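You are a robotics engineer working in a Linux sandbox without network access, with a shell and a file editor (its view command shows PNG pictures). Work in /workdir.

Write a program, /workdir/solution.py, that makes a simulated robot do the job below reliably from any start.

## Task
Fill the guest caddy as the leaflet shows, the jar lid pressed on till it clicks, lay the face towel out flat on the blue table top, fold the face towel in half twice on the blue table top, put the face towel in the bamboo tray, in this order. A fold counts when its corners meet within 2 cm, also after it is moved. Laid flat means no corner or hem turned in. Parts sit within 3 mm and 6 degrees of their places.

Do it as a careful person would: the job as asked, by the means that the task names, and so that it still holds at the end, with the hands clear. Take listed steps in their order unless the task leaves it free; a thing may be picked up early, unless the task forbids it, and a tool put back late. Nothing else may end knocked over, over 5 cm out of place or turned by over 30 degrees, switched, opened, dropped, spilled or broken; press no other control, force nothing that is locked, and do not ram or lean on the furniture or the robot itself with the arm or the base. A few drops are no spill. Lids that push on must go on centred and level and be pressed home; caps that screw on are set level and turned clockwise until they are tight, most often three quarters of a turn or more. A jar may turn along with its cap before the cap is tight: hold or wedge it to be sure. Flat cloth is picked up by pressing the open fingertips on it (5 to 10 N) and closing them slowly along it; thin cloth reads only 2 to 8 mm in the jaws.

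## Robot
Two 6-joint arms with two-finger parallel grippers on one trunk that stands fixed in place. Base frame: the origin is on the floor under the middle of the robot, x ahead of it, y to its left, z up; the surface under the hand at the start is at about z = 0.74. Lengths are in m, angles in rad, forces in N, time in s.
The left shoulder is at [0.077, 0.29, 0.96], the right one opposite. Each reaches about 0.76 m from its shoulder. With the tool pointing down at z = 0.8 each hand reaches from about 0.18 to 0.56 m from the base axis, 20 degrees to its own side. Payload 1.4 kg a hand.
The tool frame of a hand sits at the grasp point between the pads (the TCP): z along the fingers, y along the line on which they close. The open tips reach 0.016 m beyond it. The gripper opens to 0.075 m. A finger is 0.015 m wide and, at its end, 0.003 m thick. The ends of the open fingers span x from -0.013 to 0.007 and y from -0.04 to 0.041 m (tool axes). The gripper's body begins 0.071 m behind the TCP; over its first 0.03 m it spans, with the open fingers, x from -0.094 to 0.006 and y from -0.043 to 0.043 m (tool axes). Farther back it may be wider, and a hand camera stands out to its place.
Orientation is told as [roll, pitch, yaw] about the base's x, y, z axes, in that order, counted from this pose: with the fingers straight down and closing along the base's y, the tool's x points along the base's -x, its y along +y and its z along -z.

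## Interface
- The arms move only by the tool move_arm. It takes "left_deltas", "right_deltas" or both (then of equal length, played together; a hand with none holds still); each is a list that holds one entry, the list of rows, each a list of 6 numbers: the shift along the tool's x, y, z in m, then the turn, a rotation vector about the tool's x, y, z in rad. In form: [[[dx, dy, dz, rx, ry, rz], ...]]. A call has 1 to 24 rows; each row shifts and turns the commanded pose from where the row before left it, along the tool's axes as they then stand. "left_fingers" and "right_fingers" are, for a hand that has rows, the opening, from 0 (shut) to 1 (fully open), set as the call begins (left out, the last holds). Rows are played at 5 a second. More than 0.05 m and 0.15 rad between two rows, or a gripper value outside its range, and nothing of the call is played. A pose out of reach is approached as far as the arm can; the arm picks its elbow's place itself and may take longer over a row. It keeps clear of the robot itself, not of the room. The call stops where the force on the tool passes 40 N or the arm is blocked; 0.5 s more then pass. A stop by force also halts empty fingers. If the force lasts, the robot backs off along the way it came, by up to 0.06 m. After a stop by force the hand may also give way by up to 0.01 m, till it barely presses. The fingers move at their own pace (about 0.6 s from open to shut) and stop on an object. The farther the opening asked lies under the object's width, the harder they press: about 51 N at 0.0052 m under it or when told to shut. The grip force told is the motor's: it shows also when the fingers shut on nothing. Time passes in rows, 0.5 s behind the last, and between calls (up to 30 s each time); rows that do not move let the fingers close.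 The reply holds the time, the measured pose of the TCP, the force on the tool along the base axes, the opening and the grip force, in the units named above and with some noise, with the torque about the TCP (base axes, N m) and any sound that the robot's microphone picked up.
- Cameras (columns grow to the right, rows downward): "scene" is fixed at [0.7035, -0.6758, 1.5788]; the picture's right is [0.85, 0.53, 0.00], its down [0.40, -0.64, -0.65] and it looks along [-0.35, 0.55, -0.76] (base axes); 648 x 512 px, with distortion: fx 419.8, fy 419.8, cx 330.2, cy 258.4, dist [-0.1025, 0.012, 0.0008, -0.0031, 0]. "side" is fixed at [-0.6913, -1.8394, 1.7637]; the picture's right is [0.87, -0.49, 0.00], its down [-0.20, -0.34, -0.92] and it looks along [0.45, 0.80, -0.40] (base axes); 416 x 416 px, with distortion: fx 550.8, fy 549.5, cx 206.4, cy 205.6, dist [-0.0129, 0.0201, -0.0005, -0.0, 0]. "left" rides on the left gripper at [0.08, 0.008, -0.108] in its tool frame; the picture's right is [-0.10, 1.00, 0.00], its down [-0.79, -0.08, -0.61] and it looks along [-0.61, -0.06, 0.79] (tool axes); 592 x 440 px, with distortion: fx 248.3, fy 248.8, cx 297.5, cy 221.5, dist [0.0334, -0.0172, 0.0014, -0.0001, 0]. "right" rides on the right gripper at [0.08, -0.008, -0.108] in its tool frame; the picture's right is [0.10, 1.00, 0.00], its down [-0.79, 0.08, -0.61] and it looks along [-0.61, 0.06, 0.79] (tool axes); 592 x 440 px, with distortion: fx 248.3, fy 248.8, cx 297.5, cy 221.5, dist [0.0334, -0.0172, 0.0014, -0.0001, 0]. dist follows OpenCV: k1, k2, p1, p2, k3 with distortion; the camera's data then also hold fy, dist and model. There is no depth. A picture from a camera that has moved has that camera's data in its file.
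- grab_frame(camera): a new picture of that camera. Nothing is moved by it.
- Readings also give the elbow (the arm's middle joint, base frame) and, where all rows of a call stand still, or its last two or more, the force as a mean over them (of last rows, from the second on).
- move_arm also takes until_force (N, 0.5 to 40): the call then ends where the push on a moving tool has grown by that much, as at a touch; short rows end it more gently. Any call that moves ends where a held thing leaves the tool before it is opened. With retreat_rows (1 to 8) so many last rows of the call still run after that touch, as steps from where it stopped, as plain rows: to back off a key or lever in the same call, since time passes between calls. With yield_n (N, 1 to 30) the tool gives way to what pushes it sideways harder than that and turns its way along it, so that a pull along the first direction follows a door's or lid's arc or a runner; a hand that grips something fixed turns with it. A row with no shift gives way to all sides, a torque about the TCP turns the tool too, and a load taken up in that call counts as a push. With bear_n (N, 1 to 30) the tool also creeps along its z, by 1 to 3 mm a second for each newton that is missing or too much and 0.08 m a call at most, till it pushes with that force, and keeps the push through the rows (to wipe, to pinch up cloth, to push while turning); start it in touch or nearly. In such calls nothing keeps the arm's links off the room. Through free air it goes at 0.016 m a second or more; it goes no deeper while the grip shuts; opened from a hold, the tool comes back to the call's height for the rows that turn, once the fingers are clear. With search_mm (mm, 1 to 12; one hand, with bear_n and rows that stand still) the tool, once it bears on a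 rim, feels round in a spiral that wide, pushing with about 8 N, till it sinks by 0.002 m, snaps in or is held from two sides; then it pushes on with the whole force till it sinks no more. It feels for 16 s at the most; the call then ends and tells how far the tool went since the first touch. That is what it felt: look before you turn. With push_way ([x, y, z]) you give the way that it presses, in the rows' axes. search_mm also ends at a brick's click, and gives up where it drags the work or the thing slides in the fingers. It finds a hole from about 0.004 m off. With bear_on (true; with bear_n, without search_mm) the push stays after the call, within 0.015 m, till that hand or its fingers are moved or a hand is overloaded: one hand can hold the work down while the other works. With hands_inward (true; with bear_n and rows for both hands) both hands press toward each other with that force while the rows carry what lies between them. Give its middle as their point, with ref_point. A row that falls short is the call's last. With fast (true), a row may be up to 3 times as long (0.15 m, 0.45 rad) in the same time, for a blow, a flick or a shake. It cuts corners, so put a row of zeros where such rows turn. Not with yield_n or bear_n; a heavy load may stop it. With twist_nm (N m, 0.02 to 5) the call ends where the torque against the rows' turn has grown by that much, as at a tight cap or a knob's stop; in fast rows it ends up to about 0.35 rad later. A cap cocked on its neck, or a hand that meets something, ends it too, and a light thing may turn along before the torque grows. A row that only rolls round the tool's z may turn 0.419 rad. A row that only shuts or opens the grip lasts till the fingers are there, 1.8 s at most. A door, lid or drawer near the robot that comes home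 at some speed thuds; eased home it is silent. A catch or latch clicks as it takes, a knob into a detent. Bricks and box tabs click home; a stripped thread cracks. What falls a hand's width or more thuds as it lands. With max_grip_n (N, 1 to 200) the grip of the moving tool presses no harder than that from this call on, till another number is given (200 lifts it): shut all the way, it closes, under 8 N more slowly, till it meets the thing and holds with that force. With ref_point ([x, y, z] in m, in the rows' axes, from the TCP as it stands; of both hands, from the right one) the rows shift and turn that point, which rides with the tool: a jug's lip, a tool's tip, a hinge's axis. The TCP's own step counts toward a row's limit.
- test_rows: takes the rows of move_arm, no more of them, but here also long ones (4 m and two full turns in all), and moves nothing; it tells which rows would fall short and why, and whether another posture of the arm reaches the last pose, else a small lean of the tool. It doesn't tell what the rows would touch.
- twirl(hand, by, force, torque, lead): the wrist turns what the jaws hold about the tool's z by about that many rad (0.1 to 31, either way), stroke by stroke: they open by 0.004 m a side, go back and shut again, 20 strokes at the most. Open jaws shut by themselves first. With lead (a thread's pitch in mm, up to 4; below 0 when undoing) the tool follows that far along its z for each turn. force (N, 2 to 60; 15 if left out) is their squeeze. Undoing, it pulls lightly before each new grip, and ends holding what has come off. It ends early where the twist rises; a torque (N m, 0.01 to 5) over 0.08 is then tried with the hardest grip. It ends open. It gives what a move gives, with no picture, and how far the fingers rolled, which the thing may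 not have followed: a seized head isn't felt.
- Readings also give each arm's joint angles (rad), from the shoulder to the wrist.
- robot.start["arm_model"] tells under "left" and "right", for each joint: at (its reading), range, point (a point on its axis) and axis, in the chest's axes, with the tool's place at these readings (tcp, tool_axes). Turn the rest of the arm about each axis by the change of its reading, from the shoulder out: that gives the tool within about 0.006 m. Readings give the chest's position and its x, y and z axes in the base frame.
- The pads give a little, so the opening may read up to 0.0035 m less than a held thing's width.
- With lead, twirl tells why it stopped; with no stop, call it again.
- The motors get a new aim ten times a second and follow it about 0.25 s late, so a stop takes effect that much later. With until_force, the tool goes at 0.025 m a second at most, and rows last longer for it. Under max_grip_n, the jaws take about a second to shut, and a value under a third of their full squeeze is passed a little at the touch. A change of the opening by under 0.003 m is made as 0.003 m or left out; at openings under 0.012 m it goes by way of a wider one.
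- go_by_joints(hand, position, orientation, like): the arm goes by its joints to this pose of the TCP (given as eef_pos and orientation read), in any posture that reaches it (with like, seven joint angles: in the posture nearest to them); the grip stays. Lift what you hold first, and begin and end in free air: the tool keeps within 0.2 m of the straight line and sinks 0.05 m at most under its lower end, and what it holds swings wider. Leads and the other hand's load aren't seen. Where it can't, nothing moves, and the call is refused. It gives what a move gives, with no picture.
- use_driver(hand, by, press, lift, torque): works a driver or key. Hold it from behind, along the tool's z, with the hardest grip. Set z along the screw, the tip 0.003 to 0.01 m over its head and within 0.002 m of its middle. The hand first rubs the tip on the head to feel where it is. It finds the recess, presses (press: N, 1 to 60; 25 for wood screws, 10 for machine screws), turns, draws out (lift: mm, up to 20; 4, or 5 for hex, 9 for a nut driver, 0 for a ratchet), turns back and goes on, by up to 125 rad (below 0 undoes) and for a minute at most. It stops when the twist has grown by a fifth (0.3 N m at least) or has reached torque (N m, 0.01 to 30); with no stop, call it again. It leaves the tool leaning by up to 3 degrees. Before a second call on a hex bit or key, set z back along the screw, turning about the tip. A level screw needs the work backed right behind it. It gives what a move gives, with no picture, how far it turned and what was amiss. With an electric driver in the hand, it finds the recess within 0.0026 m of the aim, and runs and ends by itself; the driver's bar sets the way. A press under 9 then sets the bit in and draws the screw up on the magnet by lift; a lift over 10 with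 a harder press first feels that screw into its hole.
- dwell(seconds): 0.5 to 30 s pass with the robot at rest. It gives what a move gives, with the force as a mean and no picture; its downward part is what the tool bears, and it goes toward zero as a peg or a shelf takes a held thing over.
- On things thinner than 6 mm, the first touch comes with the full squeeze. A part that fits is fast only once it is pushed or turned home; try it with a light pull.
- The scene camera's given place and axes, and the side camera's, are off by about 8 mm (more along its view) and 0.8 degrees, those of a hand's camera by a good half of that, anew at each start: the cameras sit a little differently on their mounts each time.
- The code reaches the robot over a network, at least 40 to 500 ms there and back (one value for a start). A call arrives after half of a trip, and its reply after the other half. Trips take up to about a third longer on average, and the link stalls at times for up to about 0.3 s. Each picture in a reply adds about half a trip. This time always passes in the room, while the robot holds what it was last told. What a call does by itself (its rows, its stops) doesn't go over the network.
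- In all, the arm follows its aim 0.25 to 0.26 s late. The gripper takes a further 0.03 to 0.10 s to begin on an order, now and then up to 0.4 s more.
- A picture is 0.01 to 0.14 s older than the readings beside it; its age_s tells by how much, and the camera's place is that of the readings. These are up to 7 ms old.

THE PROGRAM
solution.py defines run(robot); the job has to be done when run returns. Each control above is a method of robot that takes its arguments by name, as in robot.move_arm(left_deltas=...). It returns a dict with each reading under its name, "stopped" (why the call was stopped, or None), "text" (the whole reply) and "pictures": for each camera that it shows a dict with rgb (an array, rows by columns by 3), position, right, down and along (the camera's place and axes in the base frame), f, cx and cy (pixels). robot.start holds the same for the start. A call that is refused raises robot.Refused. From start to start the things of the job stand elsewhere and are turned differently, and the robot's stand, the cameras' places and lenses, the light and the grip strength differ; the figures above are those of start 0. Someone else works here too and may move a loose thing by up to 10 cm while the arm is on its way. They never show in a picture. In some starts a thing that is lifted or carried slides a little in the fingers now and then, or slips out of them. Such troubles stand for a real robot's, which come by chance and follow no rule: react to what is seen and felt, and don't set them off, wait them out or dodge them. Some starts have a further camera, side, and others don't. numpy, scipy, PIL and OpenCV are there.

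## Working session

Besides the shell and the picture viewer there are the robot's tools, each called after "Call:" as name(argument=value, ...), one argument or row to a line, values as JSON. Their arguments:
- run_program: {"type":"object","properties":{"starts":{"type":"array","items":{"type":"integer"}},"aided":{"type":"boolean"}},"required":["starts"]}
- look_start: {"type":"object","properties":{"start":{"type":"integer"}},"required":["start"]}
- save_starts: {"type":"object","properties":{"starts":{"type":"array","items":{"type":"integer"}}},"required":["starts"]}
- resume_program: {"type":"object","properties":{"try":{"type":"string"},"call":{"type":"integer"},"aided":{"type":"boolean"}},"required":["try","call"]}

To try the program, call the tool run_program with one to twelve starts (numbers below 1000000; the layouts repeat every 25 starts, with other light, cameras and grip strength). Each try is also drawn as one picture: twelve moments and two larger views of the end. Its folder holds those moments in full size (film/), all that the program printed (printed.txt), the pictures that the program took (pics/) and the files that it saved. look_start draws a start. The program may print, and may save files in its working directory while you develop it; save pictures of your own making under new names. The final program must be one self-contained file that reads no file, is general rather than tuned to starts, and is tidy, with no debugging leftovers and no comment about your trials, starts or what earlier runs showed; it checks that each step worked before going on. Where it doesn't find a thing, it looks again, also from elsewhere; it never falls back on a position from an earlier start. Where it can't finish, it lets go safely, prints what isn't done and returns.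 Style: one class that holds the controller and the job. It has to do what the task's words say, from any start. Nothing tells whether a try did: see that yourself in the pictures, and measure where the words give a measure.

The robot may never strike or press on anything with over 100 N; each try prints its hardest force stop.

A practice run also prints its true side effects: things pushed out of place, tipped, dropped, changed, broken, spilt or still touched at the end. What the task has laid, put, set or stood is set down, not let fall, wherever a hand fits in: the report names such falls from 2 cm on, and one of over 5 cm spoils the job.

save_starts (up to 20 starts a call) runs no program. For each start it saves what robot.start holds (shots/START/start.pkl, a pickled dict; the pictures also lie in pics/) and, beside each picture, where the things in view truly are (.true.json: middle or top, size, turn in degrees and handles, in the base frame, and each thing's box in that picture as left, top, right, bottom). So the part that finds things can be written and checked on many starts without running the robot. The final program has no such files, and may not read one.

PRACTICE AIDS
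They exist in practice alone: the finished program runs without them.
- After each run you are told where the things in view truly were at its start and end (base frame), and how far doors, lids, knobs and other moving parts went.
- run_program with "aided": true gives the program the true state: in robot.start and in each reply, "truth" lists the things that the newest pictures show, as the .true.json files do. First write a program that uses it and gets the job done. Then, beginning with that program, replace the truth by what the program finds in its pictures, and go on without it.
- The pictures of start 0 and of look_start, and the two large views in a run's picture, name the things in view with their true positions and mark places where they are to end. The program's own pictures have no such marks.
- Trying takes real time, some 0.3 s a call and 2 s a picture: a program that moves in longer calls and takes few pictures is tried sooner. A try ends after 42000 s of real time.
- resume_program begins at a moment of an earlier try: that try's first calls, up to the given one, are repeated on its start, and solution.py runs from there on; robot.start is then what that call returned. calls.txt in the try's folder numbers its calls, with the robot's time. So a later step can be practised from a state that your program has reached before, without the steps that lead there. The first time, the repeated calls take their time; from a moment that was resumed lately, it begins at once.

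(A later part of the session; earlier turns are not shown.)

```bash
cd /workdir; cat > dev/lays.py <<'EOF'
import re,glob,ast,sys,numpy as np
for d in sorted(glob.glob('/workdir/runs/%s_start*'%sys.argv[1])):
    s=d.split('start')[1]; v=''
    for l in open(d+'/log.txt'):
        if 'PATH' in l: v=l.split('PATH ')[-1].strip()
        if ' LAY ' in l: pl=ast.literal_eval(l.split('LAY ')[1]); yaws='%4.1f,%4.1f'%(pl['left'][2][0],pl['right'][2][0]); h=None; k=0
        m=re.match(r'\[(\d+) \d+\] (lay\.\S+) (\[\[.*?\]\]) open (\S+)',l)
        if m:
            c=np.array(ast.literal_eval(m[3]))
            if m[2].startswith('lay.c') and h is None:
                o=np.argsort(c[:,2]); lo=sorted(o[:2],key=lambda i:-c[i,1]); hi=sorted(o[2:],key=lambda i:-c[i,1]); h=c
            if m[2]=='lay.end' and h is not None:
                print(s,m[1],v,yaws,'top',*[str(x).replace(' ','') for x in ((h[hi]-[0,0,740])[:,::2].tolist(),'low',(h[lo]-h[hi])[:,:2].tolist(),(h[lo,2]-740).tolist(),'end',(c[lo]-c[hi])[:,:2].tolist())],m[4])
EOF
python dev/lays.py 047
```

```text
1 42 B -1.6,-0.0 top [[606,326],[604,289]] low [[41,-43],[10,-36]] [53,98] end [[289,-56],[222,3]] 0.88
1 73 C -1.6,-1.6 top [[614,339],[645,315]] low [[-6,26],[-15,-7]] [71,79] end [[275,40],[286,-27]] 0.89
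1 109 B  0.0,-0.0 top [[606,317],[609,313]] low [[40,23],[20,-47]] [73,79] end [[250,-12],[240,-27]] 0.88
1 147 C -1.6,-0.0 top [[634,299],[641,307]] low [[-10,-39],[39,-73]] [45,115] end [[261,-38],[286,-26]] 0.97
1 166 B -1.6,-0.0 top [[616,314],[610,307]] low [[-3,-7],[53,-53]] [78,99] end [[255,-30],[240,-35]] 0.9
15 39 A  0.0,-1.6 top [[535,334],[543,321]] low [[65,43],[-9,10]] [86,54] end [[295,12],[267,19]] 0.99
15 61 B  0.8, 1.6 top [[542,325],[543,308]] low [[80,27],[5,5]] [71,80] end [[283,22],[263,6]] 0.92
15 81 B -1.6,-0.0 top [[540,330],[546,310]] low [[22,20],[36,-23]] [36,54] end [[298,-6],[287,-15]] 1.0
26 43 C -1.6,-0.0 top [[626,314],[626,293]] low [[43,-66],[17,-8]] [34,98] end [[296,-41],[247,34]] 0.86
26 74 A -1.6,-0.0 top [[610,317],[618,304]] low [[31,-46],[10,-31]] [43,106] end [[297,-17],[245,8]] 0.97
26 92 B -1.6,-0.0 top [[619,301],[620,300]] low [[34,21],[-7,-2]] [51,64] end [[290,2],[276,-8]] 0.97
26 113 C -1.6,-0.0 top [[638,310],[638,310]] low [[16,-23],[-9,-56]] [45,111] end [[290,0],[294,-14]] 1.0
31 62 C -1.6, 1.6 top [[589,312],[590,320]] low [[8,-8],[-2,-8]] [49,88] end [[291,10],[292,2]] 1.0
51 44 A -1.6,-0.0 top [[616,315],[612,300]] low [[70,-167],[46,-39]] [161,273] end [[234,-166],[98,-34]] 0.6
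51 80 B  0.0,-0.0 top [[613,318],[619,284]] low [[44,-135],[72,-6]] [146,223] end [[234,-139],[188,-50]] 0.55
51 109 B -1.6,-1.6 top [[617,305],[627,322]] low [[-66,2],[-21,41]] [123,39] end [[112,-30],[284,24]] 0.66
51 138 C -1.6,-0.0 top [[639,308],[636,318]] low [[-72,-7],[74,43]] [118,60] end [[125,-11],[292,9]] 0.77
56 36 C  0.0,-1.6 top [[576,325],[599,305]] low [[25,62],[-17,33]] [85,29] end [[285,46],[290,37]] 0.99
56 57 A -1.6, 1.6 top [[573,303],[567,314]] low [[5,8],[-4,-9]] [36,42] end [[291,10],[295,1]] 1.0
6 37 A -1.6,-0.0 top [[574,299],[564,313]] low [[-10,0],[12,-36]] [37,69] end [[295,-5],[290,-18]] 0.99
65 46 C -1.6,-0.8 top [[569,305],[574,318]] low [[-25,46],[-16,1]] [43,33] end [[294,-1],[287,-13]] 1.0
65 67 A -1.6,-0.0 top [[551,316],[545,306]] low [[19,-30],[4,-69]] [56,145] end [[288,-16],[281,-33]] 0.97
65 87 B -1.6,-0.0 top [[555,315],[546,305]] low [[11,-28],[-1,-74]] [58,145] end [[217,-34],[274,-31]] 0.92
65 109 C  0.0, 1.6 top [[571,302],[561,305]] low [[10,61],[3,31]] [113,60] end [[284,13],[289,5]] 0.99
76 41 B -1.6,-0.0 top [[619,315],[610,291]] low [[44,-12],[29,-15]] [68,95] end [[295,-16],[238,9]] 0.91
76 61 C -1.6,-0.0 top [[637,318],[635,319]] low [[8,-52],[50,-50]] [56,125] end [[285,-48],[291,-12]] 0.9
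76 91 B -1.6,-0.0 top [[619,306],[622,311]] low [[51,-16],[9,-49]] [48,106] end [[279,-43],[242,-45]] 0.92
76 113 C -1.6,-0.0 top [[640,308],[631,321]] low [[36,-42],[7,-69]] [49,141] end [[292,-17],[280,-27]] 0.98
81 36 A -1.6,-0.8 top [[565,307],[580,320]] low [[8,15],[-25,-16]] [26,43] end [[297,9],[293,-3]] 1.0
81 56 B -1.6, 1.6 top [[565,310],[561,315]] low [[42,-5],[48,-23]] [33,63] end [[296,-11],[271,-21]] 0.99
81 76 B -1.6, 1.6 top [[564,307],[565,308]] low [[33,-7],[35,-22]] [30,63] end [[296,-8],[286,-17]] 1.0
90 47 A -1.6,-0.8 top [[548,303],[545,320]] low [[12,-16],[-13,-37]] [37,78] end [[297,-2],[278,-39]] 0.95
90 67 B -1.6,-0.0 top [[550,308],[540,304]] low [[36,-36],[-7,-67]] [50,130] end [[285,-44],[225,-50]] 0.89
90 97 B  0.0,-0.0 top [[550,298],[539,306]] low [[43,-42],[-6,-54]] [84,172] end [[277,-65],[188,-67]] 0.83
90 129 C -1.6, 1.6 top [[565,309],[558,315]] low [[-4,1],[23,-29]] [52,80] end [[281,7],[287,-12]] 0.97
90 148 B -1.6,-0.0 top [[546,306],[541,311]] low [[35,-47],[39,-77]] [52,145] end [[256,-65],[205,-67]] 0.81
```

```bash
cd /workdir; for s in 65 76 90 56 81 1; do echo -n "$s: "; grep -E 'lay\.c' runs/047_start$s/log.txt | sed -E 's/^\[([0-9]+) .*(lay\.c[0-9]).*/\1/' | tr '\n' ' '; echo; done
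```

```text
65: 41 43 61 64 81 84 103 106 
76: 35 38 55 58 86 88 107 110 
90: 42 44 62 64 91 94 124 126 143 145 
56: 31 33 52 54 
81: 31 33 51 53 71 73 
1: 36 39 68 70 103 106 142 144 160 163 
```

```bash
cd /workdir; cat > dev/t_hang.py <<'EOF'
# t_hang.py cols size RUN_start:call[:cam] : crops centred on the corners' mean
from lib import *
cols,size=int(sys.argv[1]),int(sys.argv[2]); ims=[];labs=[];C={}
for a in sys.argv[3:]:
    r,n,cam=(a.split(':')+['scene'])[:3]; r=r.replace('_','_start')
    if r not in C: C={r:run_log(r)['calls']}
    rr=next(x[2] for x in C[r][int(n)-1::-1] if x[0]=='grab_frame' and x[1]['camera']==cam); v=make_view(rr['pictures'][cam]); t=towel_truth(rr)
    px=project(v,np.array(t['own_corners'])); m=(px.min(0)+px.max(0))/2; s=size/(np.ptp(px,axis=0).max()*1.3+50)
    M=np.array([[s,0,size/2-s*m[0]],[0,s,size/2-s*m[1]]]); o=cv2.warpAffine(bgr(rr['pictures'][cam]),M,(size,size),flags=cv2.INTER_CUBIC)
    for i,p in enumerate(px*s+M[:,2]): dots(o,p,1,(0,0,255),2)
    ims.append(o); labs.append(a)
montage(ims,cols,'view/a.png',1.0,None,labs)
EOF
python dev/t_hang.py 4 340 047_65:61 047_65:81 047_65:103 047_76:107 047_90:91 047_56:52 047_81:31 047_81:51
```

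```text
(no output)
```

View /workdir/view/a.png

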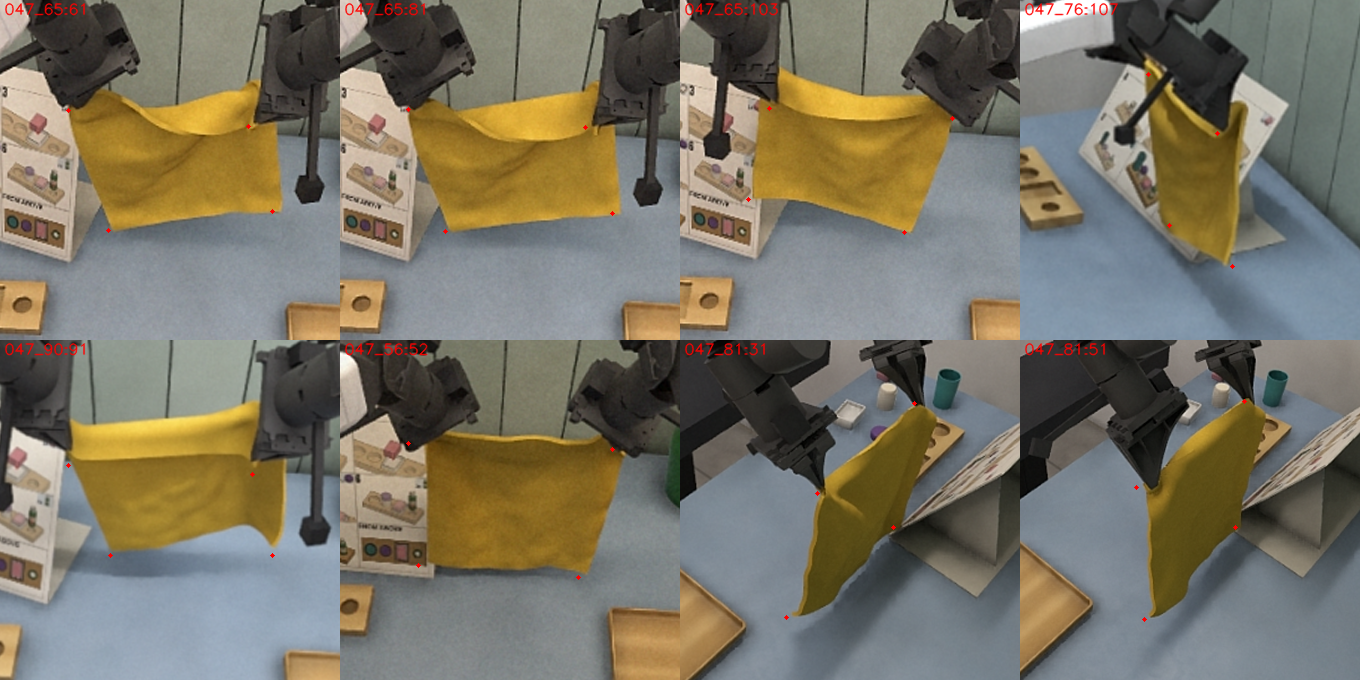

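```bash
cd /workdir; cat > dev/folds.py <<'EOF'
"folds.py RUN [starts]: offsets (ahead,left) between the corners through the folds"
import re,glob,ast,sys,numpy as np
def I(v): return ','.join('%d'%x for x in np.round(v))
for d in sorted(glob.glob('/workdir/runs/%s_start*'%sys.argv[1])):
    s=d.split('start')[1]; o=None; out=[]
    if sys.argv[2:] and s not in sys.argv[2:]: continue
    for l in open(d+'/log.txt'):
        if 'VARIANT' in l and '{}' not in l: out.append(l.split('VARIANT ')[1].strip().replace(' ','').replace("'",''))
        m=re.match(r'\[(\d+) \d+\] (\S+) (\[\[.*?\]\]) open (\S+) .*wide (\d+) \[(.*?)\] (.*)',l)
        if 'STEP f1' in l:
            k=np.argsort(np.arctan2(*(c-c.mean(0))[:,1::-1].T)); o=np.roll(k,-np.argmin(c[k,:2]@[1,-1])); f=c[o]; w=f[2:].sum(0)-f[:2].sum(0); w=w[:2]/np.linalg.norm(w[:2]); R=np.array([w,[-w[1],w[0]]])
            out.append('\n  flat sides '+I(np.linalg.norm((np.roll(f,-1,0)-f)[:,:2],axis=1))+' skew %d'%((f[1]+f[2]-f[0]-f[3])[:2]@w/2))
        if 'TROUBLE' in l and ' in ' not in l and o is not None: out.append('!'+l.split('TROUBLE ')[1][:40].strip())
        if not m: continue
        c=np.array(ast.literal_eval(m[3]),float); jaws=m[6].replace(' ','')
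        if o is None: continue
        a=c[o]   # A left, A right, B right, B left
        if m[2].startswith('f1.p'):
            t=np.array(ast.literal_eval(m[7])); out.append('pinch %s %s moved %s j%s'%(I(R@(t[0]-(f[0]+f[3])/2)[:2]),I(R@(t[-1]-(f[1]+f[2])/2)[:2]),I((a-f)[:,:2]@w),jaws) if len(t) else '')
        if m[2]=='f1.end':
            u=(a[0]+a[3]-a[1]-a[2])[:2]; u/=np.linalg.norm(u); R=np.array([[u[1],-u[0]],u]); h=a
            out.append('| F1@%s L %s R %s len %d,%d'%(m[1],I(R@(a[3]-a[0])[:2]),I(R@(a[2]-a[1])[:2]),np.linalg.norm(a[0]-a[1]),np.linalg.norm(a[3]-a[2])))
        if m[2].startswith('f2.s'): out.append('\n    scoop %s j%s'%(I(R@(a[3]-a[0])[:2]),jaws.split(',')[1]))
        if m[2]=='f2.end': out.append('F2@%s free A moved %s; Bf %s Bh %s Ah %s w%s'%(m[1],I(R@(a[1]-h[1])[:2]),*(I(R@(a[i]-a[1])[:2]) for i in (2,3,0)),m[5]))
        if m[2].startswith('tray.s'): out.append('| scoop j%s'%jaws.split(',')[1])
        if m[2]=='tray.end': out.append('T@%s Bf %s Bh %s Ah %s w%s'%(m[1],*(I(np.array([[0,-1],[1,0]])@(a[i]-a[1])[:2]) for i in (2,3,0)),m[5]))
        if m[2]=='lay.end': o=None
    if any('flat' in x for x in out): print(s,*out)
EOF
python dev/folds.py 047
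```

```text
15 
  flat sides 288,287,298,298 skew -3 pinch 8,-33 12,17 moved 23,22,-10,-18 j4.7,3.7 | F1@110 L 11,-1 R 3,-1 len 295,295 
    scoop 7,-4 j4.0 F2@129 free A moved 4,-1; Bf 3,2 Bh 2,3 Ah -4,16 w16 | scoop j8.1 T@152 Bf 8,-6 Bh 9,-6 Ah 6,3 w11
26 
  flat sides 285,294,299,290 skew 0 pinch 12,-35 8,16 moved 31,27,-13,-10 j3.4,3.4 | F1@138 L 11,11 R 33,8 len 292,296
31 
  flat sides 286,292,294,291 skew -1 pinch 2,-27 15,28 moved 19,40,-35,-18 j3.8,3.8 | F1@99 L 16,0 R -17,0 len 291,290 
    scoop 11,3 j3.5 F2@119 free A moved 3,1; Bf -18,0 Bh -1,1 Ah -12,21 w24 | scoop j7.0 T@142 Bf -15,1 Bh 4,-2 Ah -6,11 w19
56 fold_again{put_roll:0.55} 
  flat sides 287,295,296,291 skew 1 pinch 4,-30 11,22 moved 13,35,-26,-15 j2.7,3.8 | F1@92 L 18,16 R 34,14 len 290,292 
    scoop 14,9 j2.7 F2@117 free A moved 3,-1; Bf 33,16 Bh 27,5 Ah 57,185 w194 | scoop j3.0 T@146 Bf -14,8 Bh -225,131 Ah -275,-23 w276
6 
  flat sides 284,291,297,295 skew -3 pinch 3,-27 9,21 moved 19,30,-12,-21 j3.7,3.1 | F1@80 L 16,1 R 8,4 len 296,293 
    scoop 14,6 j3.4 F2@101 free A moved 5,2; Bf 6,4 Bh 11,4 Ah -1,23 w23 | scoop j6.8 T@124 Bf 6,-4 Bh 15,0 Ah 3,11 w16
65 fold_again{put_roll:0.55} 
  flat sides 288,289,296,284 skew -8 pinch 3,-23 23,37 moved 25,23,-15,-11 j3.2,4.6 | F1@152 L 7,2 R 10,5 len 297,294 
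    scoop 7,-2 j4.2 F2@173 free A moved 3,11; Bf 9,5 Bh 7,6 Ah 4,21 w21 | scoop j5.9 T@200 Bf -57,-148 Bh -50,-145 Ah -52,-143 w159
76 fold_again{depth:0.024,inside:0.018} 
  flat sides 287,281,298,292 skew 9 pinch 2,-27 10,19 moved 28,9,-22,-30 j3.8,3.8 | F1@140 L 34,-9 R 7,-12 len 292,296 
    scoop 32,-5 j3.8 F2@160 free A moved 2,1; Bf 7,-11 Bh 12,-3 Ah -47,21 w64 | scoop j9.9 T@183 Bf 9,-14 Bh 17,-8 Ah -54,8 w73
81 fold_again{depth:0.024,inside:0.018} 
  flat sides 288,287,298,296 skew -3 pinch 1,-25 7,23 moved 17,33,-20,-23 j4.0,3.1 | F1@103 L 13,4 R 9,5 len 295,294 
    scoop 17,4 j3.7 F2@124 free A moved 6,-2; Bf 9,6 Bh 8,7 Ah -3,26 w26 | scoop j8.4 T@147 Bf 13,1 Bh 16,7 Ah 7,23 w24
```

```bash
cd /workdir; for s in 15 31 6 81 26 76; do echo -n "$s: "; awk '/STEP f2/{f=1} f&&/ near /{printf "%s ",$1} /STEP tray/{printf "| "}' runs/047_start$s/log.txt; echo; done
```

```text
15: [116 [120 [122 [123 [125 [128 [129 [132 | [136 [142 [144 [146 [148 [151 [152 [158 [160 
31: [105 [110 [112 [113 [115 [118 [119 [122 | [126 [132 [134 [136 [138 [141 [142 [145 [147 
6: [86 [92 [94 [95 [97 [100 [101 [104 | [108 [114 [116 [118 [120 [123 [124 [130 [132 
81: [109 [115 [117 [118 [120 [123 [124 [127 | [131 [137 [139 [141 [143 [146 [147 [153 [155 
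26: 
76: [146 [151 [153 [154 [156 [159 [160 [163 | [167 [173 [175 [177 [179 [182 [183 [189 [191 
```

```bash
cd /workdir; cat > dev/t_cor.py <<'EOF'
# t_cor.py cols half RUN_start:call[:z] ... : top views (contrast stretched) around the corner stack nearest to the middle of the picture
from lib import *
cols,half=int(sys.argv[1]),float(sys.argv[2]); ims=[];labs=[];C={}
for a in sys.argv[3:]:
    r,n,z=(a.split(':')+['6'])[:3]; r=r.replace('_','_start'); n=int(n)
    if r not in C: C={r:run_log(r)}
    D=C[r]; n=max(k for k in states(r) if k<=n)
    J,h,rr=restore(r,n,D); v=J.look(h); t=np.array(towel_truth(rr)['own_corners'])
    px=project(v,t); c=t[np.argmin(norm(px-[296,150]))]; near=t[norm(t[:,:2]-c[:2])<.05]
    S=300/(2*half); o,p=top([v],near.mean(0),half,TABLE+float(z)/1000,S)
    g=o[...,2].astype(float)+o[...,1]; m=(o[...,2].astype(int)-o[...,0])>40; mid=np.median(g[m]) if m.any() else g.mean()
    o2=cv2.cvtColor(np.clip(150+(g/mid-1)*500,0,255).astype(np.uint8),8)
    for q in near: dots(o2,p(q),1,(0,0,255) if q[2]>near[:,2].mean() else (255,0,0),2)
    ims.append(np.vstack([o,o2])); labs.append('%s:%d'%(r[4:],n))
montage(ims,cols,'view/a.png',1.0,None,labs)
EOF
python dev/t_cor.py 5 0.06 047_15:116 047_31:105 047_6:86 047_81:109 047_76:146; cp view/a.png view/b.png; python dev/t_cor.py 5 0.06 047_15:136:14 047_31:126:14 047_6:108:14 047_81:131:14 047_76:167:14; python -c "
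import cv2,numpy as np; cv2.imwrite('view/a.png',np.vstack([cv2.imread('view/b.png'),cv2.imread('view/a.png')]))"
```

```text
(no output)
```

View /workdir/view/a.png

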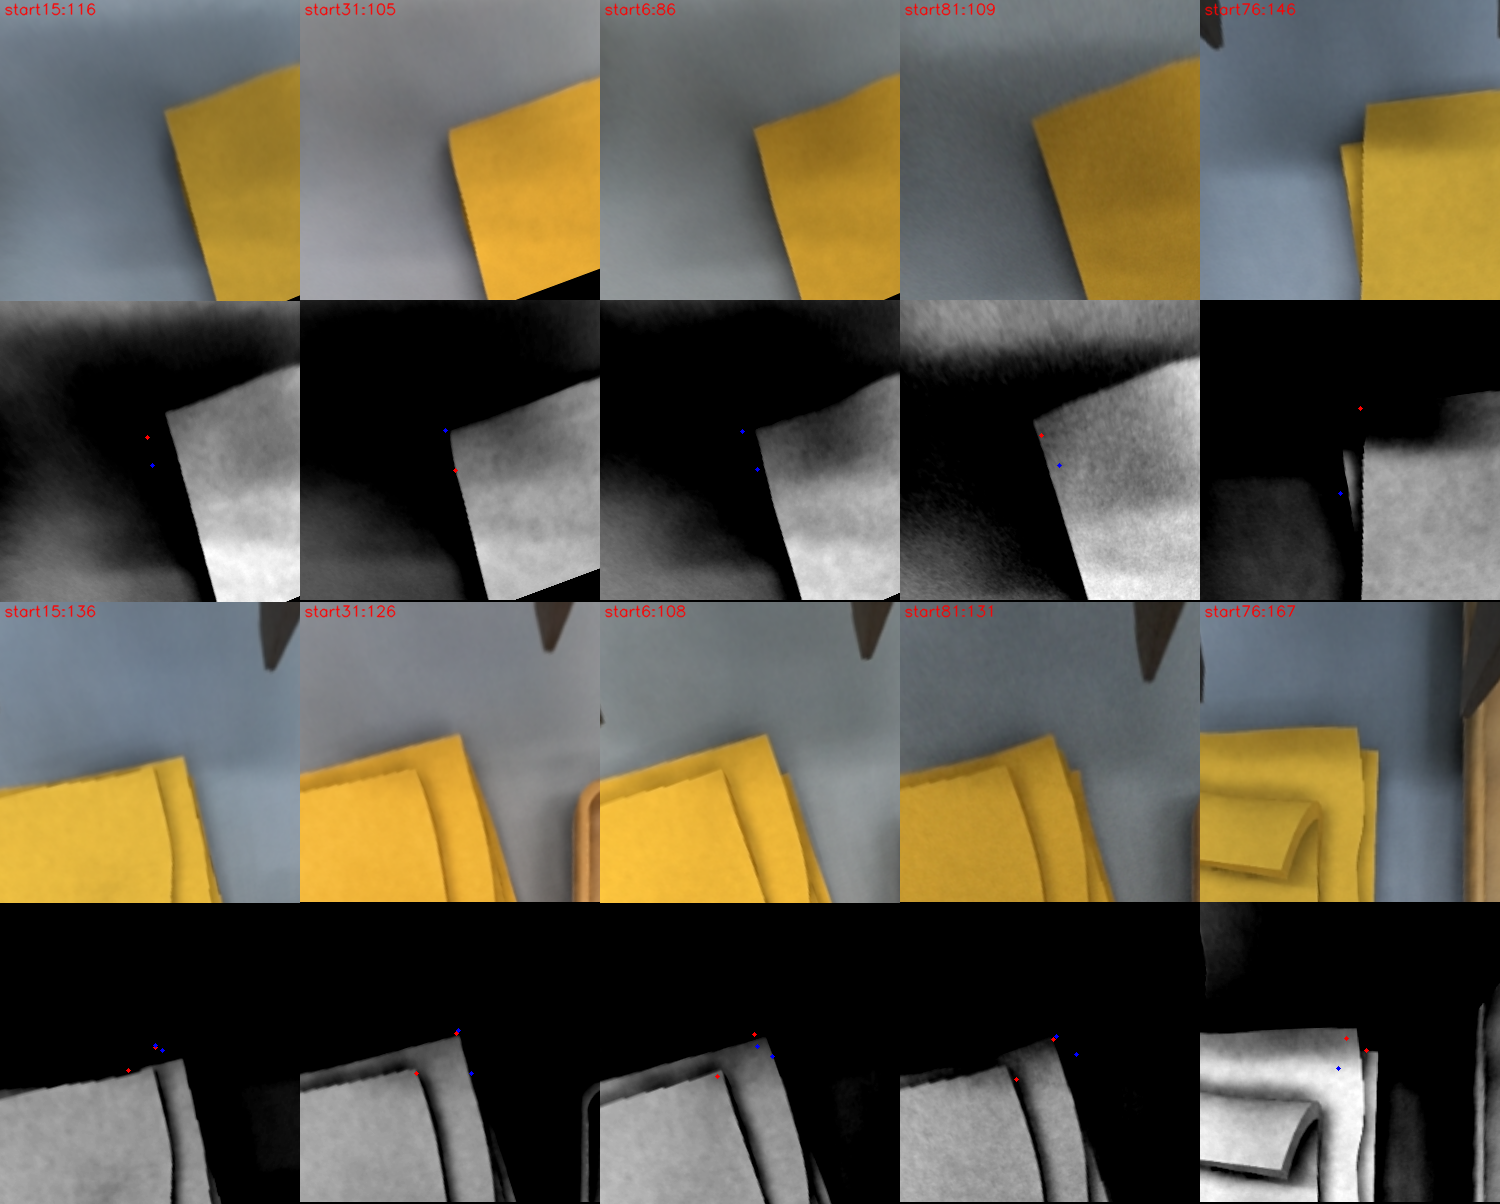

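```bash
cd /workdir; python - <<'EOF'
import re,glob,ast,numpy as np
for d in sorted(glob.glob('/workdir/runs/04[67]_start*')):
    prev=None
    for l in open(d+'/log.txt'):
        m=re.match(r'\[(\d+) \d+\] (\S+) (\[\[.*?\]\]) open',l)
        if m:
            c=np.array(ast.literal_eval(m[3]),float)
            if m[2].endswith('.end'): prev=m[2]
        m=re.search(r'see_towel neat (\S+).* (\[\[.*\]\]) sides (\[.*?\]) missing (\[.*?\]) misfit (\d+)',l)
        if m and prev in('f1.end','f2.end'):
            q=np.array(ast.literal_eval(m[2]),float); u=q[0]+q[3]-q[1]-q[2]; u/=np.linalg.norm(u); R=np.array([[u[1],-u[0]],u])
            o=np.argsort(-c[:,1]); e=[c[sorted(p,key=lambda i:c[i,2])] for p in (o[:2],o[2:])]
            t=[np.round(R@(x[1]-x[0])[:2]).astype(int).tolist() for x in e] if prev=='f1.end' else np.ptp(c[:,:2]@R.T,axis=0).round()
            if prev=='f1.end' or t.max()<70: print(d[14:],prev[:2],'true',t,'sides',m[3],'missing',m[4],'misfit',m[5],m[1])
            prev=None
EOF
```

```text
046_start1 f1 true [[9, 4], [10, 3]] sides [303, 149, 303, 146] missing [2, 8, 9, 3] misfit 7 [1]
046_start15 f1 true [[-4, 11], [7, 8]] sides [302, 152, 309, 151] missing [4, 1, 12, 7] misfit 9 [1]
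046_start15 f2 true [58. 39.] sides [154, 154, 161, 160] missing [10, 7, 13, 1] misfit 10 [2]
046_start26 f1 true [[6, 6], [-12, -4]] sides [300, 151, 301, 150] missing [3, 5, 10, 4] misfit 7 [1]
046_start26 f2 true [57. 24.] sides [146, 147, 154, 164] missing [8, 0, 11, 2] misfit 9 [2]
046_start31 f1 true [[11, 7], [-22, -10]] sides [304, 146, 303, 150] missing [2, 2, 11, 9] misfit 8 [1]
046_start31 f1 true [[8, -5], [1, -12]] sides [306, 150, 300, 148] missing [4, 0, 8, 3] misfit 11 [1]
046_start56 f1 true [[12, 6], [-21, -7]] sides [302, 153, 304, 139] missing [5, 2, 10, 6] misfit 8 [1]
046_start56 f2 true [39. 34.] sides [154, 135, 166, 165] missing [12, 1, 7, 4] misfit 8 [2]
046_start6 f1 true [[5, 3], [-9, -8]] sides [300, 151, 308, 149] missing [4, 0, 11, 7] misfit 8 [1]
046_start65 f1 true [[-9, 12], [-13, -12]] sides [301, 149, 307, 147] missing [6, 2, 14, 11] misfit 10 [1]
047_start15 f1 true [[11, -1], [3, -1]] sides [302, 139, 298, 155] missing [1, 8, 8, 6] misfit 7 [1]
047_start15 f2 true [ 8. 15.] sides [153, 150, 150, 166] missing [7, 4, 0, 6] misfit 5 [2]
047_start31 f1 true [[-16, 0], [-17, 0]] sides [302, 145, 296, 143] missing [2, 4, 4, 7] misfit 5 [1]
047_start31 f2 true [18. 21.] sides [155, 150, 155, 157] missing [9, 3, 2, 5] misfit 6 [2]
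047_start56 f1 true [[18, 16], [-34, -14]] sides [299, 142, 309, 131] missing [2, 7, 19, 8] misfit 13 []
047_start6 f1 true [[-16, -1], [7, 4]] sides [295, 154, 303, 143] missing [5, 8, 12, 6] misfit 8 [1]
047_start6 f2 true [13. 23.] sides [149, 158, 156, 155] missing [6, 8, 4, 12] misfit 8 [2]
047_start65 f1 true [[7, 1], [-10, -5]] sides [300, 147, 302, 149] missing [3, 0, 10, 6] misfit 8 [1]
047_start65 f2 true [ 9. 21.] sides [153, 142, 149, 148] missing [6, 7, 3, 9] misfit 7 [2]
047_start76 f1 true [[34, -9], [7, -12]] sides [297, 133, 306, 140] missing [4, 0, 12, 12] misfit 9 [1]
047_start76 f2 true [61. 27.] sides [152, 144, 160, 133] missing [1, 9, 7, 2] misfit 6 [2]
047_start81 f1 true [[13, 3], [-9, -5]] sides [296, 154, 298, 148] missing [2, 0, 15, 6] misfit 11 [1]
047_start81 f2 true [13. 26.] sides [152, 148, 156, 158] missing [7, 3, 2, 9] misfit 6 [2]
```

```bash
cd /workdir; tail -32 runs/047_start40/log.txt | grep -v '^  ' | sed 's/, /,/g' | cut -c1-200; echo; grep -B4 -A1 'TROUBLE in' runs/047_start{26,31,6,51}/log.txt | sed 's/, /,/g; s/runs.047_start//; s/.log.txt//' | cut -c1-170
```

```text
[20 30] see_towel neat [] seen 0.99 area 0.0333 [[259,8],[361,-119],[513,-60],[495,117]] sides [162,163,177,260] missing [21,17,13,14] misfit 22 hems [3.1,4.0,7.0]
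[20 30] PATH B
[20 30] LAY {'left': ([293,18],[-1.31,0.0],[-1.59,0.0]),'right': ([451,-87],[1.06,0.0],[-0.01,0.0])}
[23 36] TROUBLE lay the towel is not where it was seen
[24 36] lay.end [[451,113,743],[476,-32,743],[484,-84,749],[282,40,748]] open 0.35 near [147,53,53,184] wide 237 [42.1,42.1] []
[24 36] STEP down
[25 38] grip [(0.0421,0.1),(0.0421,0.1)]
[27 39] down.end [[451,113,743],[476,-32,743],[484,-84,749],[282,40,748]] open 0.35 near [147,53,53,184] wide 237 [42.1,42.1] []
[29 41] STOP stopped in row 3 (right hand): the arm was blocked (forearm on the other arm); the commanded pose is now the measured one
[29 41] TROUBLE in travel stopped in row 3 (right hand): the arm was blocked (forearm on the other arm); the commanded pose is now the measured one
[29 41] Traceback (most recent call last):
<run_path>.Trouble: stopped in row 3 (right hand): the arm was blocked (forearm on the other arm); the commanded pose is now the measured one
```

```bash
cd /workdir; grep -B3 -E 'TROUBLE (lay|f1)' runs/047_start{26,31,6,51}/log.txt | sed 's/, /,/g; s/runs.047_start//; s/.log.txt//' | cut -c1-150; cd dev; cat > /tmp/t.py <<'EOF'
from lib import *
ims=[]
for r,n in (('047_start40',23),('047_start31',30),('047_start6',47)):
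    D=run_log(r); S=states(r); n=max(k for k in S if k<=n)
    J,h,rr=restore(r,n,D); v=J.look(h); cl=cloth_outline([v]); print(r,n,h,'glare %.2f'%glare(v),J.table[h],v.landmarks,cl and cl.area)
    o=bgr(v); dots(o,project(v,np.array(towel_truth(rr)['own_corners'])),1,(0,0,255),3); ims+=[o,cv2.cvtColor((colour_mask(v,['towel'])*255).astype(np.uint8),8)]
montage(ims,2,'../view/a.png',.8,None,None)
D=run_log('047_start40')
J=restore('047_start40',23,D)[0]
for i in (21,22,24,26,28):
    n,kw,rr=D['calls'][i-1+0] if i<29 else None
for i,(n,kw,rr) in enumerate(D['calls'][19:],20):
    if n=='move_arm':
        J.reading=rr; print(i,[k for k in kw if 'deltas' in k],'gap %.3f'%arms_gap(J.arms,{h:J.angles(h) for h in HANDS},.042),[(np.round(J.tip(h),2).tolist(),np.round(J.attitude(h),1).tolist()) for h in HANDS])
EOF
PYTHONPATH=. python /tmp/t.py
```

```text
26-[132 223] grip [(0.0034,60.1),(0.0034,60.5)]
26-[134 224] f1.p1 [[576,4,743],[569,-294,743],[315,-292,743],[327,-1,743]] open 0.89 near [249,254,254,249] wide 395 [3.4,3.4] [[452,-32,759],[443,-2
26-[137 233] STOP stopped in row 4 (right hand): the held thing left the tool; the commanded pose is now the measured one
26:[137 233] TROUBLE f1 stopped in row 4 (right hand): the held thing left the tool; the commanded pose is now the measured one
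--
31-[27 44] grip [(0.0035,55.8),(0.0021,55.3)]
31-[29 46] lay.p1 [[554,110,743],[574,-37,743],[570,-80,758],[421,56,751]] open 0.32 near [144,43,43,144] wide 202 [3.5,2.1] [[424,39,754],[566,-89,75
31-[30 49] STOP stopped in row 3 (right hand): the held thing left the tool; the commanded pose is now the measured one
31:[30 49] TROUBLE lay stopped in row 3 (right hand): the held thing left the tool; the commanded pose is now the measured one
--
6-[46 78] TEXT right hand out of reach,approached as far as the arm can: row 1 (row 1: the arm would meet the other arm; short by 0.019 m and 0.0 rad)
6-[46 78] settle err [1.9,-1.4,20.2] 
6-[47 79] TEXT right hand out of reach,approached as far as the arm can: row 1 (row 1: the arm would meet the other arm; short by 0.009 m and 0.017 ra
6:[47 79] TROUBLE lay right hand out of reach,approached as far as the arm can
--
51-[150 330] see_towel neat [] seen 1.00 area 0.0670 [[305,1],[276,-266],[579,-249],[529,-1]] sides [268,303,253,223] missing [6,18,13,17] misfit 14 h
51-[150 330] PATH B
51-[150 330] LAY {'left': ([460,-9],[-0.45,0.15],[0.01,0.0]),'right': ([557,-229],[1.73,0.0],[-0.01,0.0])}
51:[152 341] TROUBLE lay the towel is not where it was seenTraceback (most recent call last):
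  File "/tmp/t.py", line 1, in <module>
    from lib import *
  File "/workdir/dev/lib.py", line 4, in <module>
    exec(compile(open('/tmp/all.py').read(),'/tmp/all.py','exec'))
    ~~~~^^^^^^^^^^^^^^^^^^^^^^^^^^^^^^^^^^^^^^^^^^^^^^^^^^^^^^^^^^
  File "/tmp/all.py", line 12, in <module>
    import cv2
ModuleNotFoundError: No module named 'cv2'
```

View /workdir/view/a.png

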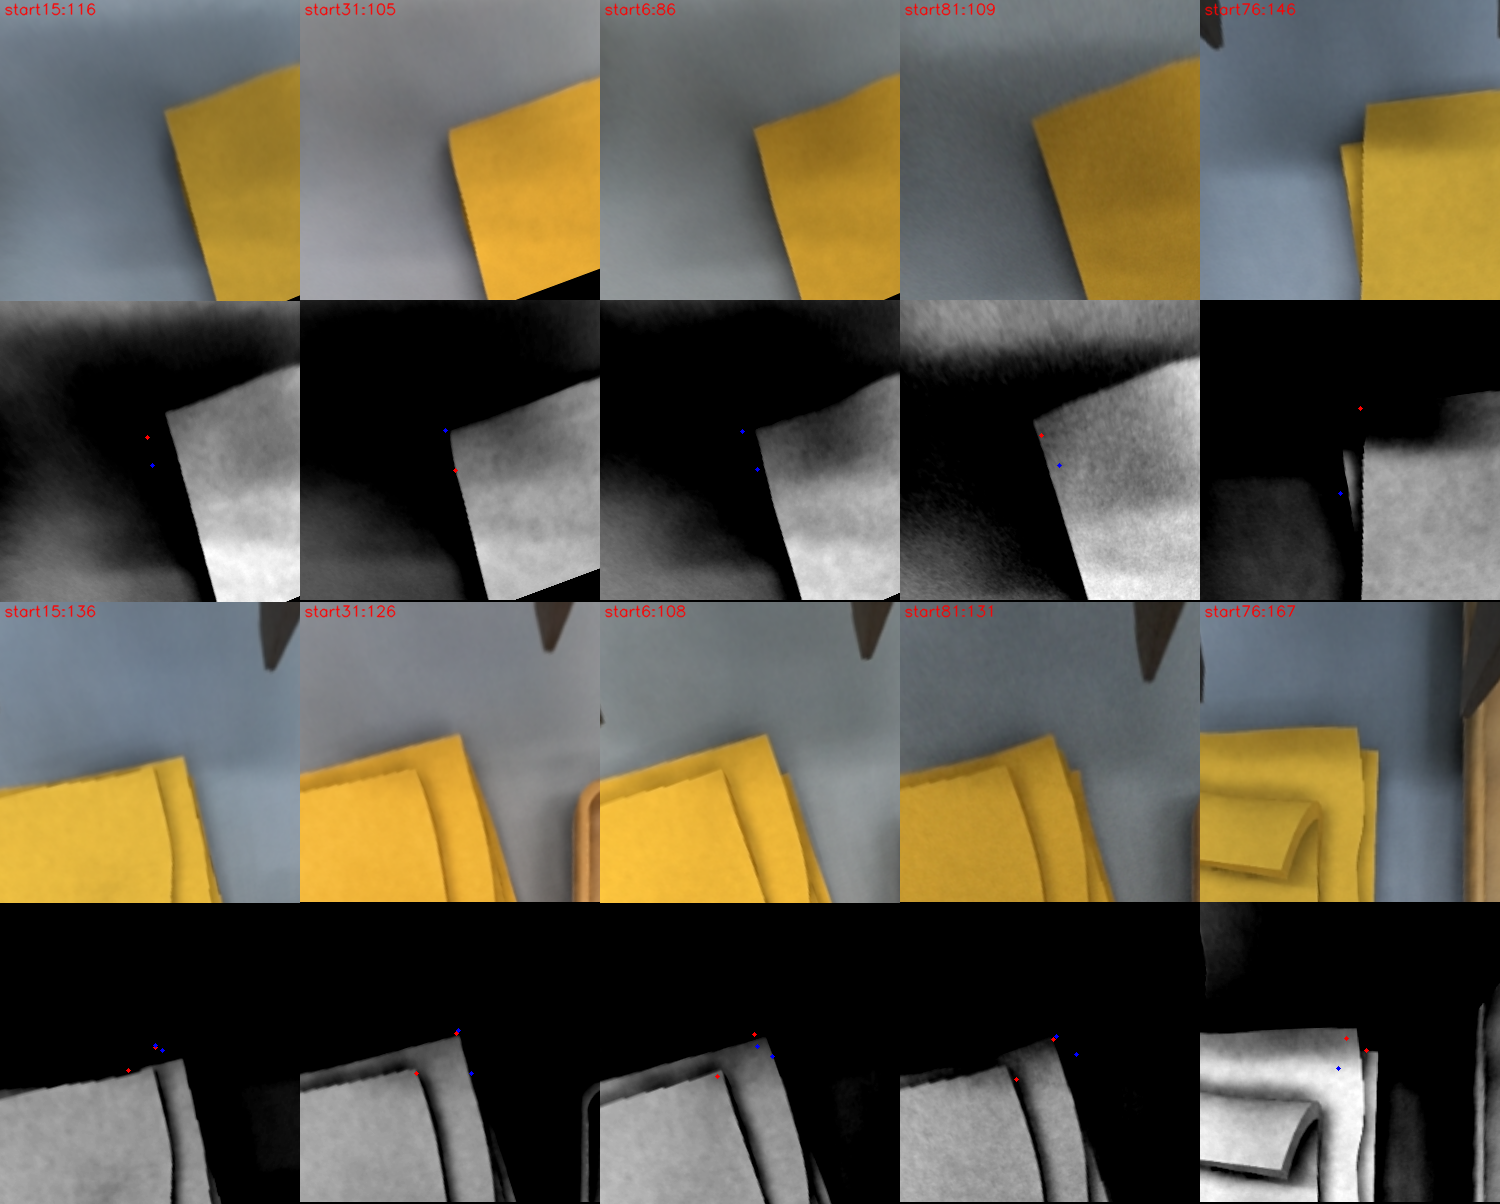

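```bash
cd /workdir/dev; cp /tmp/t.py tt.py; sed -i "s/montage(ims,2,'..\/view\/a.png',.8/montage(ims,2,'..\/view\/a.png',.7/" tt.py; python tt.py
```

```text
047_start40 23 right glare 0.00 [142.61 151.69 171.99] [] 0.02623656784931177
047_start31 22 right glare 0.00 [151.29 150.3  153.87] ['caddy'] 0.03132738325569234
047_start6 41 right glare 0.00 [151.1  155.8  156.99] [] 0.040558205116083886
21 ['left_deltas', 'right_deltas'] gap -0.002 [([0.29, 0.02, 0.8], [-1.3, -0.0, 0.0]), ([0.45, -0.08, 0.8], [1.1, 0.0, -0.0])]
25 ['left_deltas', 'right_deltas'] gap -0.002 [([0.29, 0.02, 0.8], [-1.3, -0.0, 0.0]), ([0.45, -0.08, 0.8], [1.1, 0.0, -0.0])]
26 ['left_deltas', 'right_deltas'] gap -0.002 [([0.29, 0.02, 0.82], [-1.3, -0.0, 0.0]), ([0.43, -0.09, 0.82], [1.1, -0.0, 0.0])]
29 ['left_deltas'] gap 0.001 [([0.32, 0.06, 0.84], [-1.2, -0.0, 0.0]), ([0.44, -0.09, 0.82], [1.1, -0.0, 0.0])]
```

View /workdir/view/a.png

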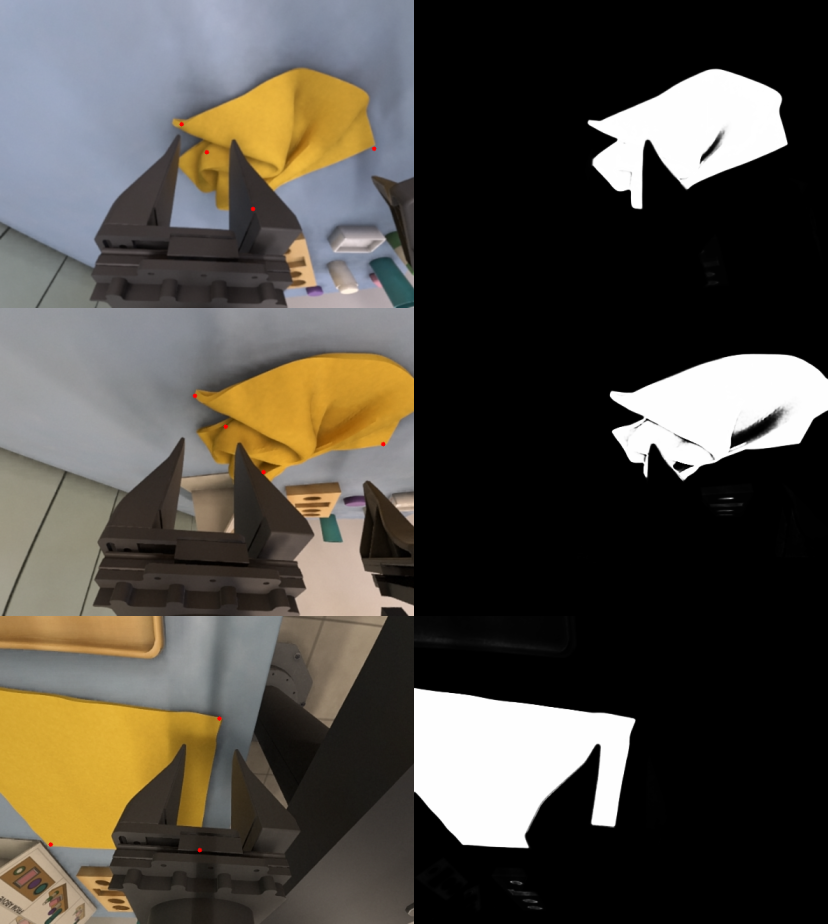

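```bash
cd /workdir/dev; grep -h ' find ' ../runs/047_start{40,51,65,26}/log.txt | sed 's/np.float64//g; s/, /,/g' | cut -c1-330; cat > tt.py <<'EOF'
from lib import *
ims=[]
for r,ns in (('047_start40',(15,17,19)),('047_start51',(15,17,19))):
    D=run_log(r); S=states(r); print(sorted(S)[:16])
    for n in [k for k in sorted(S) if k>13][:3]:
        J,h,rr=restore(r,n,D); v=J.look(h); cl=cloth_outline([v]); print(r,n,h,'glare %.2f'%glare(v),v.landmarks,cl and (round(cl.area,4),cl.seen.mean()),v.place,J.fingers_seen)
        if cl: ims.append(draw_cloth([v],cl,towel_truth(rr),.2))
montage(ims,3,'../view/a.png',1,None,None)
EOF
python tt.py
```

```text
[12 16] find ['caddy [0.9,0.3,0.0] 1.0deg','tray [6.0,-17.4,0.0] 1.0deg',(0.16574917979778714),[['caddy'],['tray'],['caddy'],['tray'],[],['tray'],['caddy'],['caddy']]]
[12 17] find ['caddy [-1.5,-4.2,0.0] -0.0deg','tray none',(0.25458232938367453),[['caddy'],['caddy','tray'],[],['tray'],['caddy'],['tray'],['caddy'],['caddy']]]
[12 16] find ['caddy [-1.8,17.2,0.0] 1.2deg','tray [8.9,-10.1,0.0] 1.2deg',(0.16684691506305954),[['caddy'],['tray'],['caddy'],['tray'],[],['tray'],['caddy'],['caddy']]]
[12 15] find ['caddy [-2.5,-4.5,0.0] 0.1deg','tray none',(0.25371697221857414),[['caddy'],['caddy','tray'],[],['tray'],['caddy'],['tray'],['caddy'],['caddy']]]
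[2, 3, 5, 6, 8, 9, 11, 12, 16, 19, 22, 23]
047_start40 16 right glare 0.00 ['caddy'] (0.0226, np.float64(0.7159253945480631)) [ 0.28 -0.12  1.1 ] {'right', 'left'}
047_start40 19 left glare 0.00 [] (0.03, np.float64(0.8493333333333334)) [0.41 0.02 1.04] {'right', 'left'}
047_start40 22 left glare 0.00 [] (0.0297, np.float64(0.5005257623554153)) [0.28 0.09 0.92] {'right', 'left'}
[2, 3, 5, 6, 8, 9, 11, 12, 16, 19, 22, 25, 26, 48, 51, 54]
047_start51 16 right glare 0.00 ['caddy'] (0.0188, np.float64(0.6917293233082706)) [ 0.32 -0.26  1.1 ] {'right', 'left'}
047_start51 19 left glare 0.00 ['caddy'] (0.0358, np.float64(0.9080047789725209)) [ 0.28 -0.08  1.04] {'right', 'left'}
047_start51 22 right glare 0.00 [] (0.0263, np.float64(0.6298619824341279)) [ 0.51 -0.37  1.03] {'right', 'left'}
```

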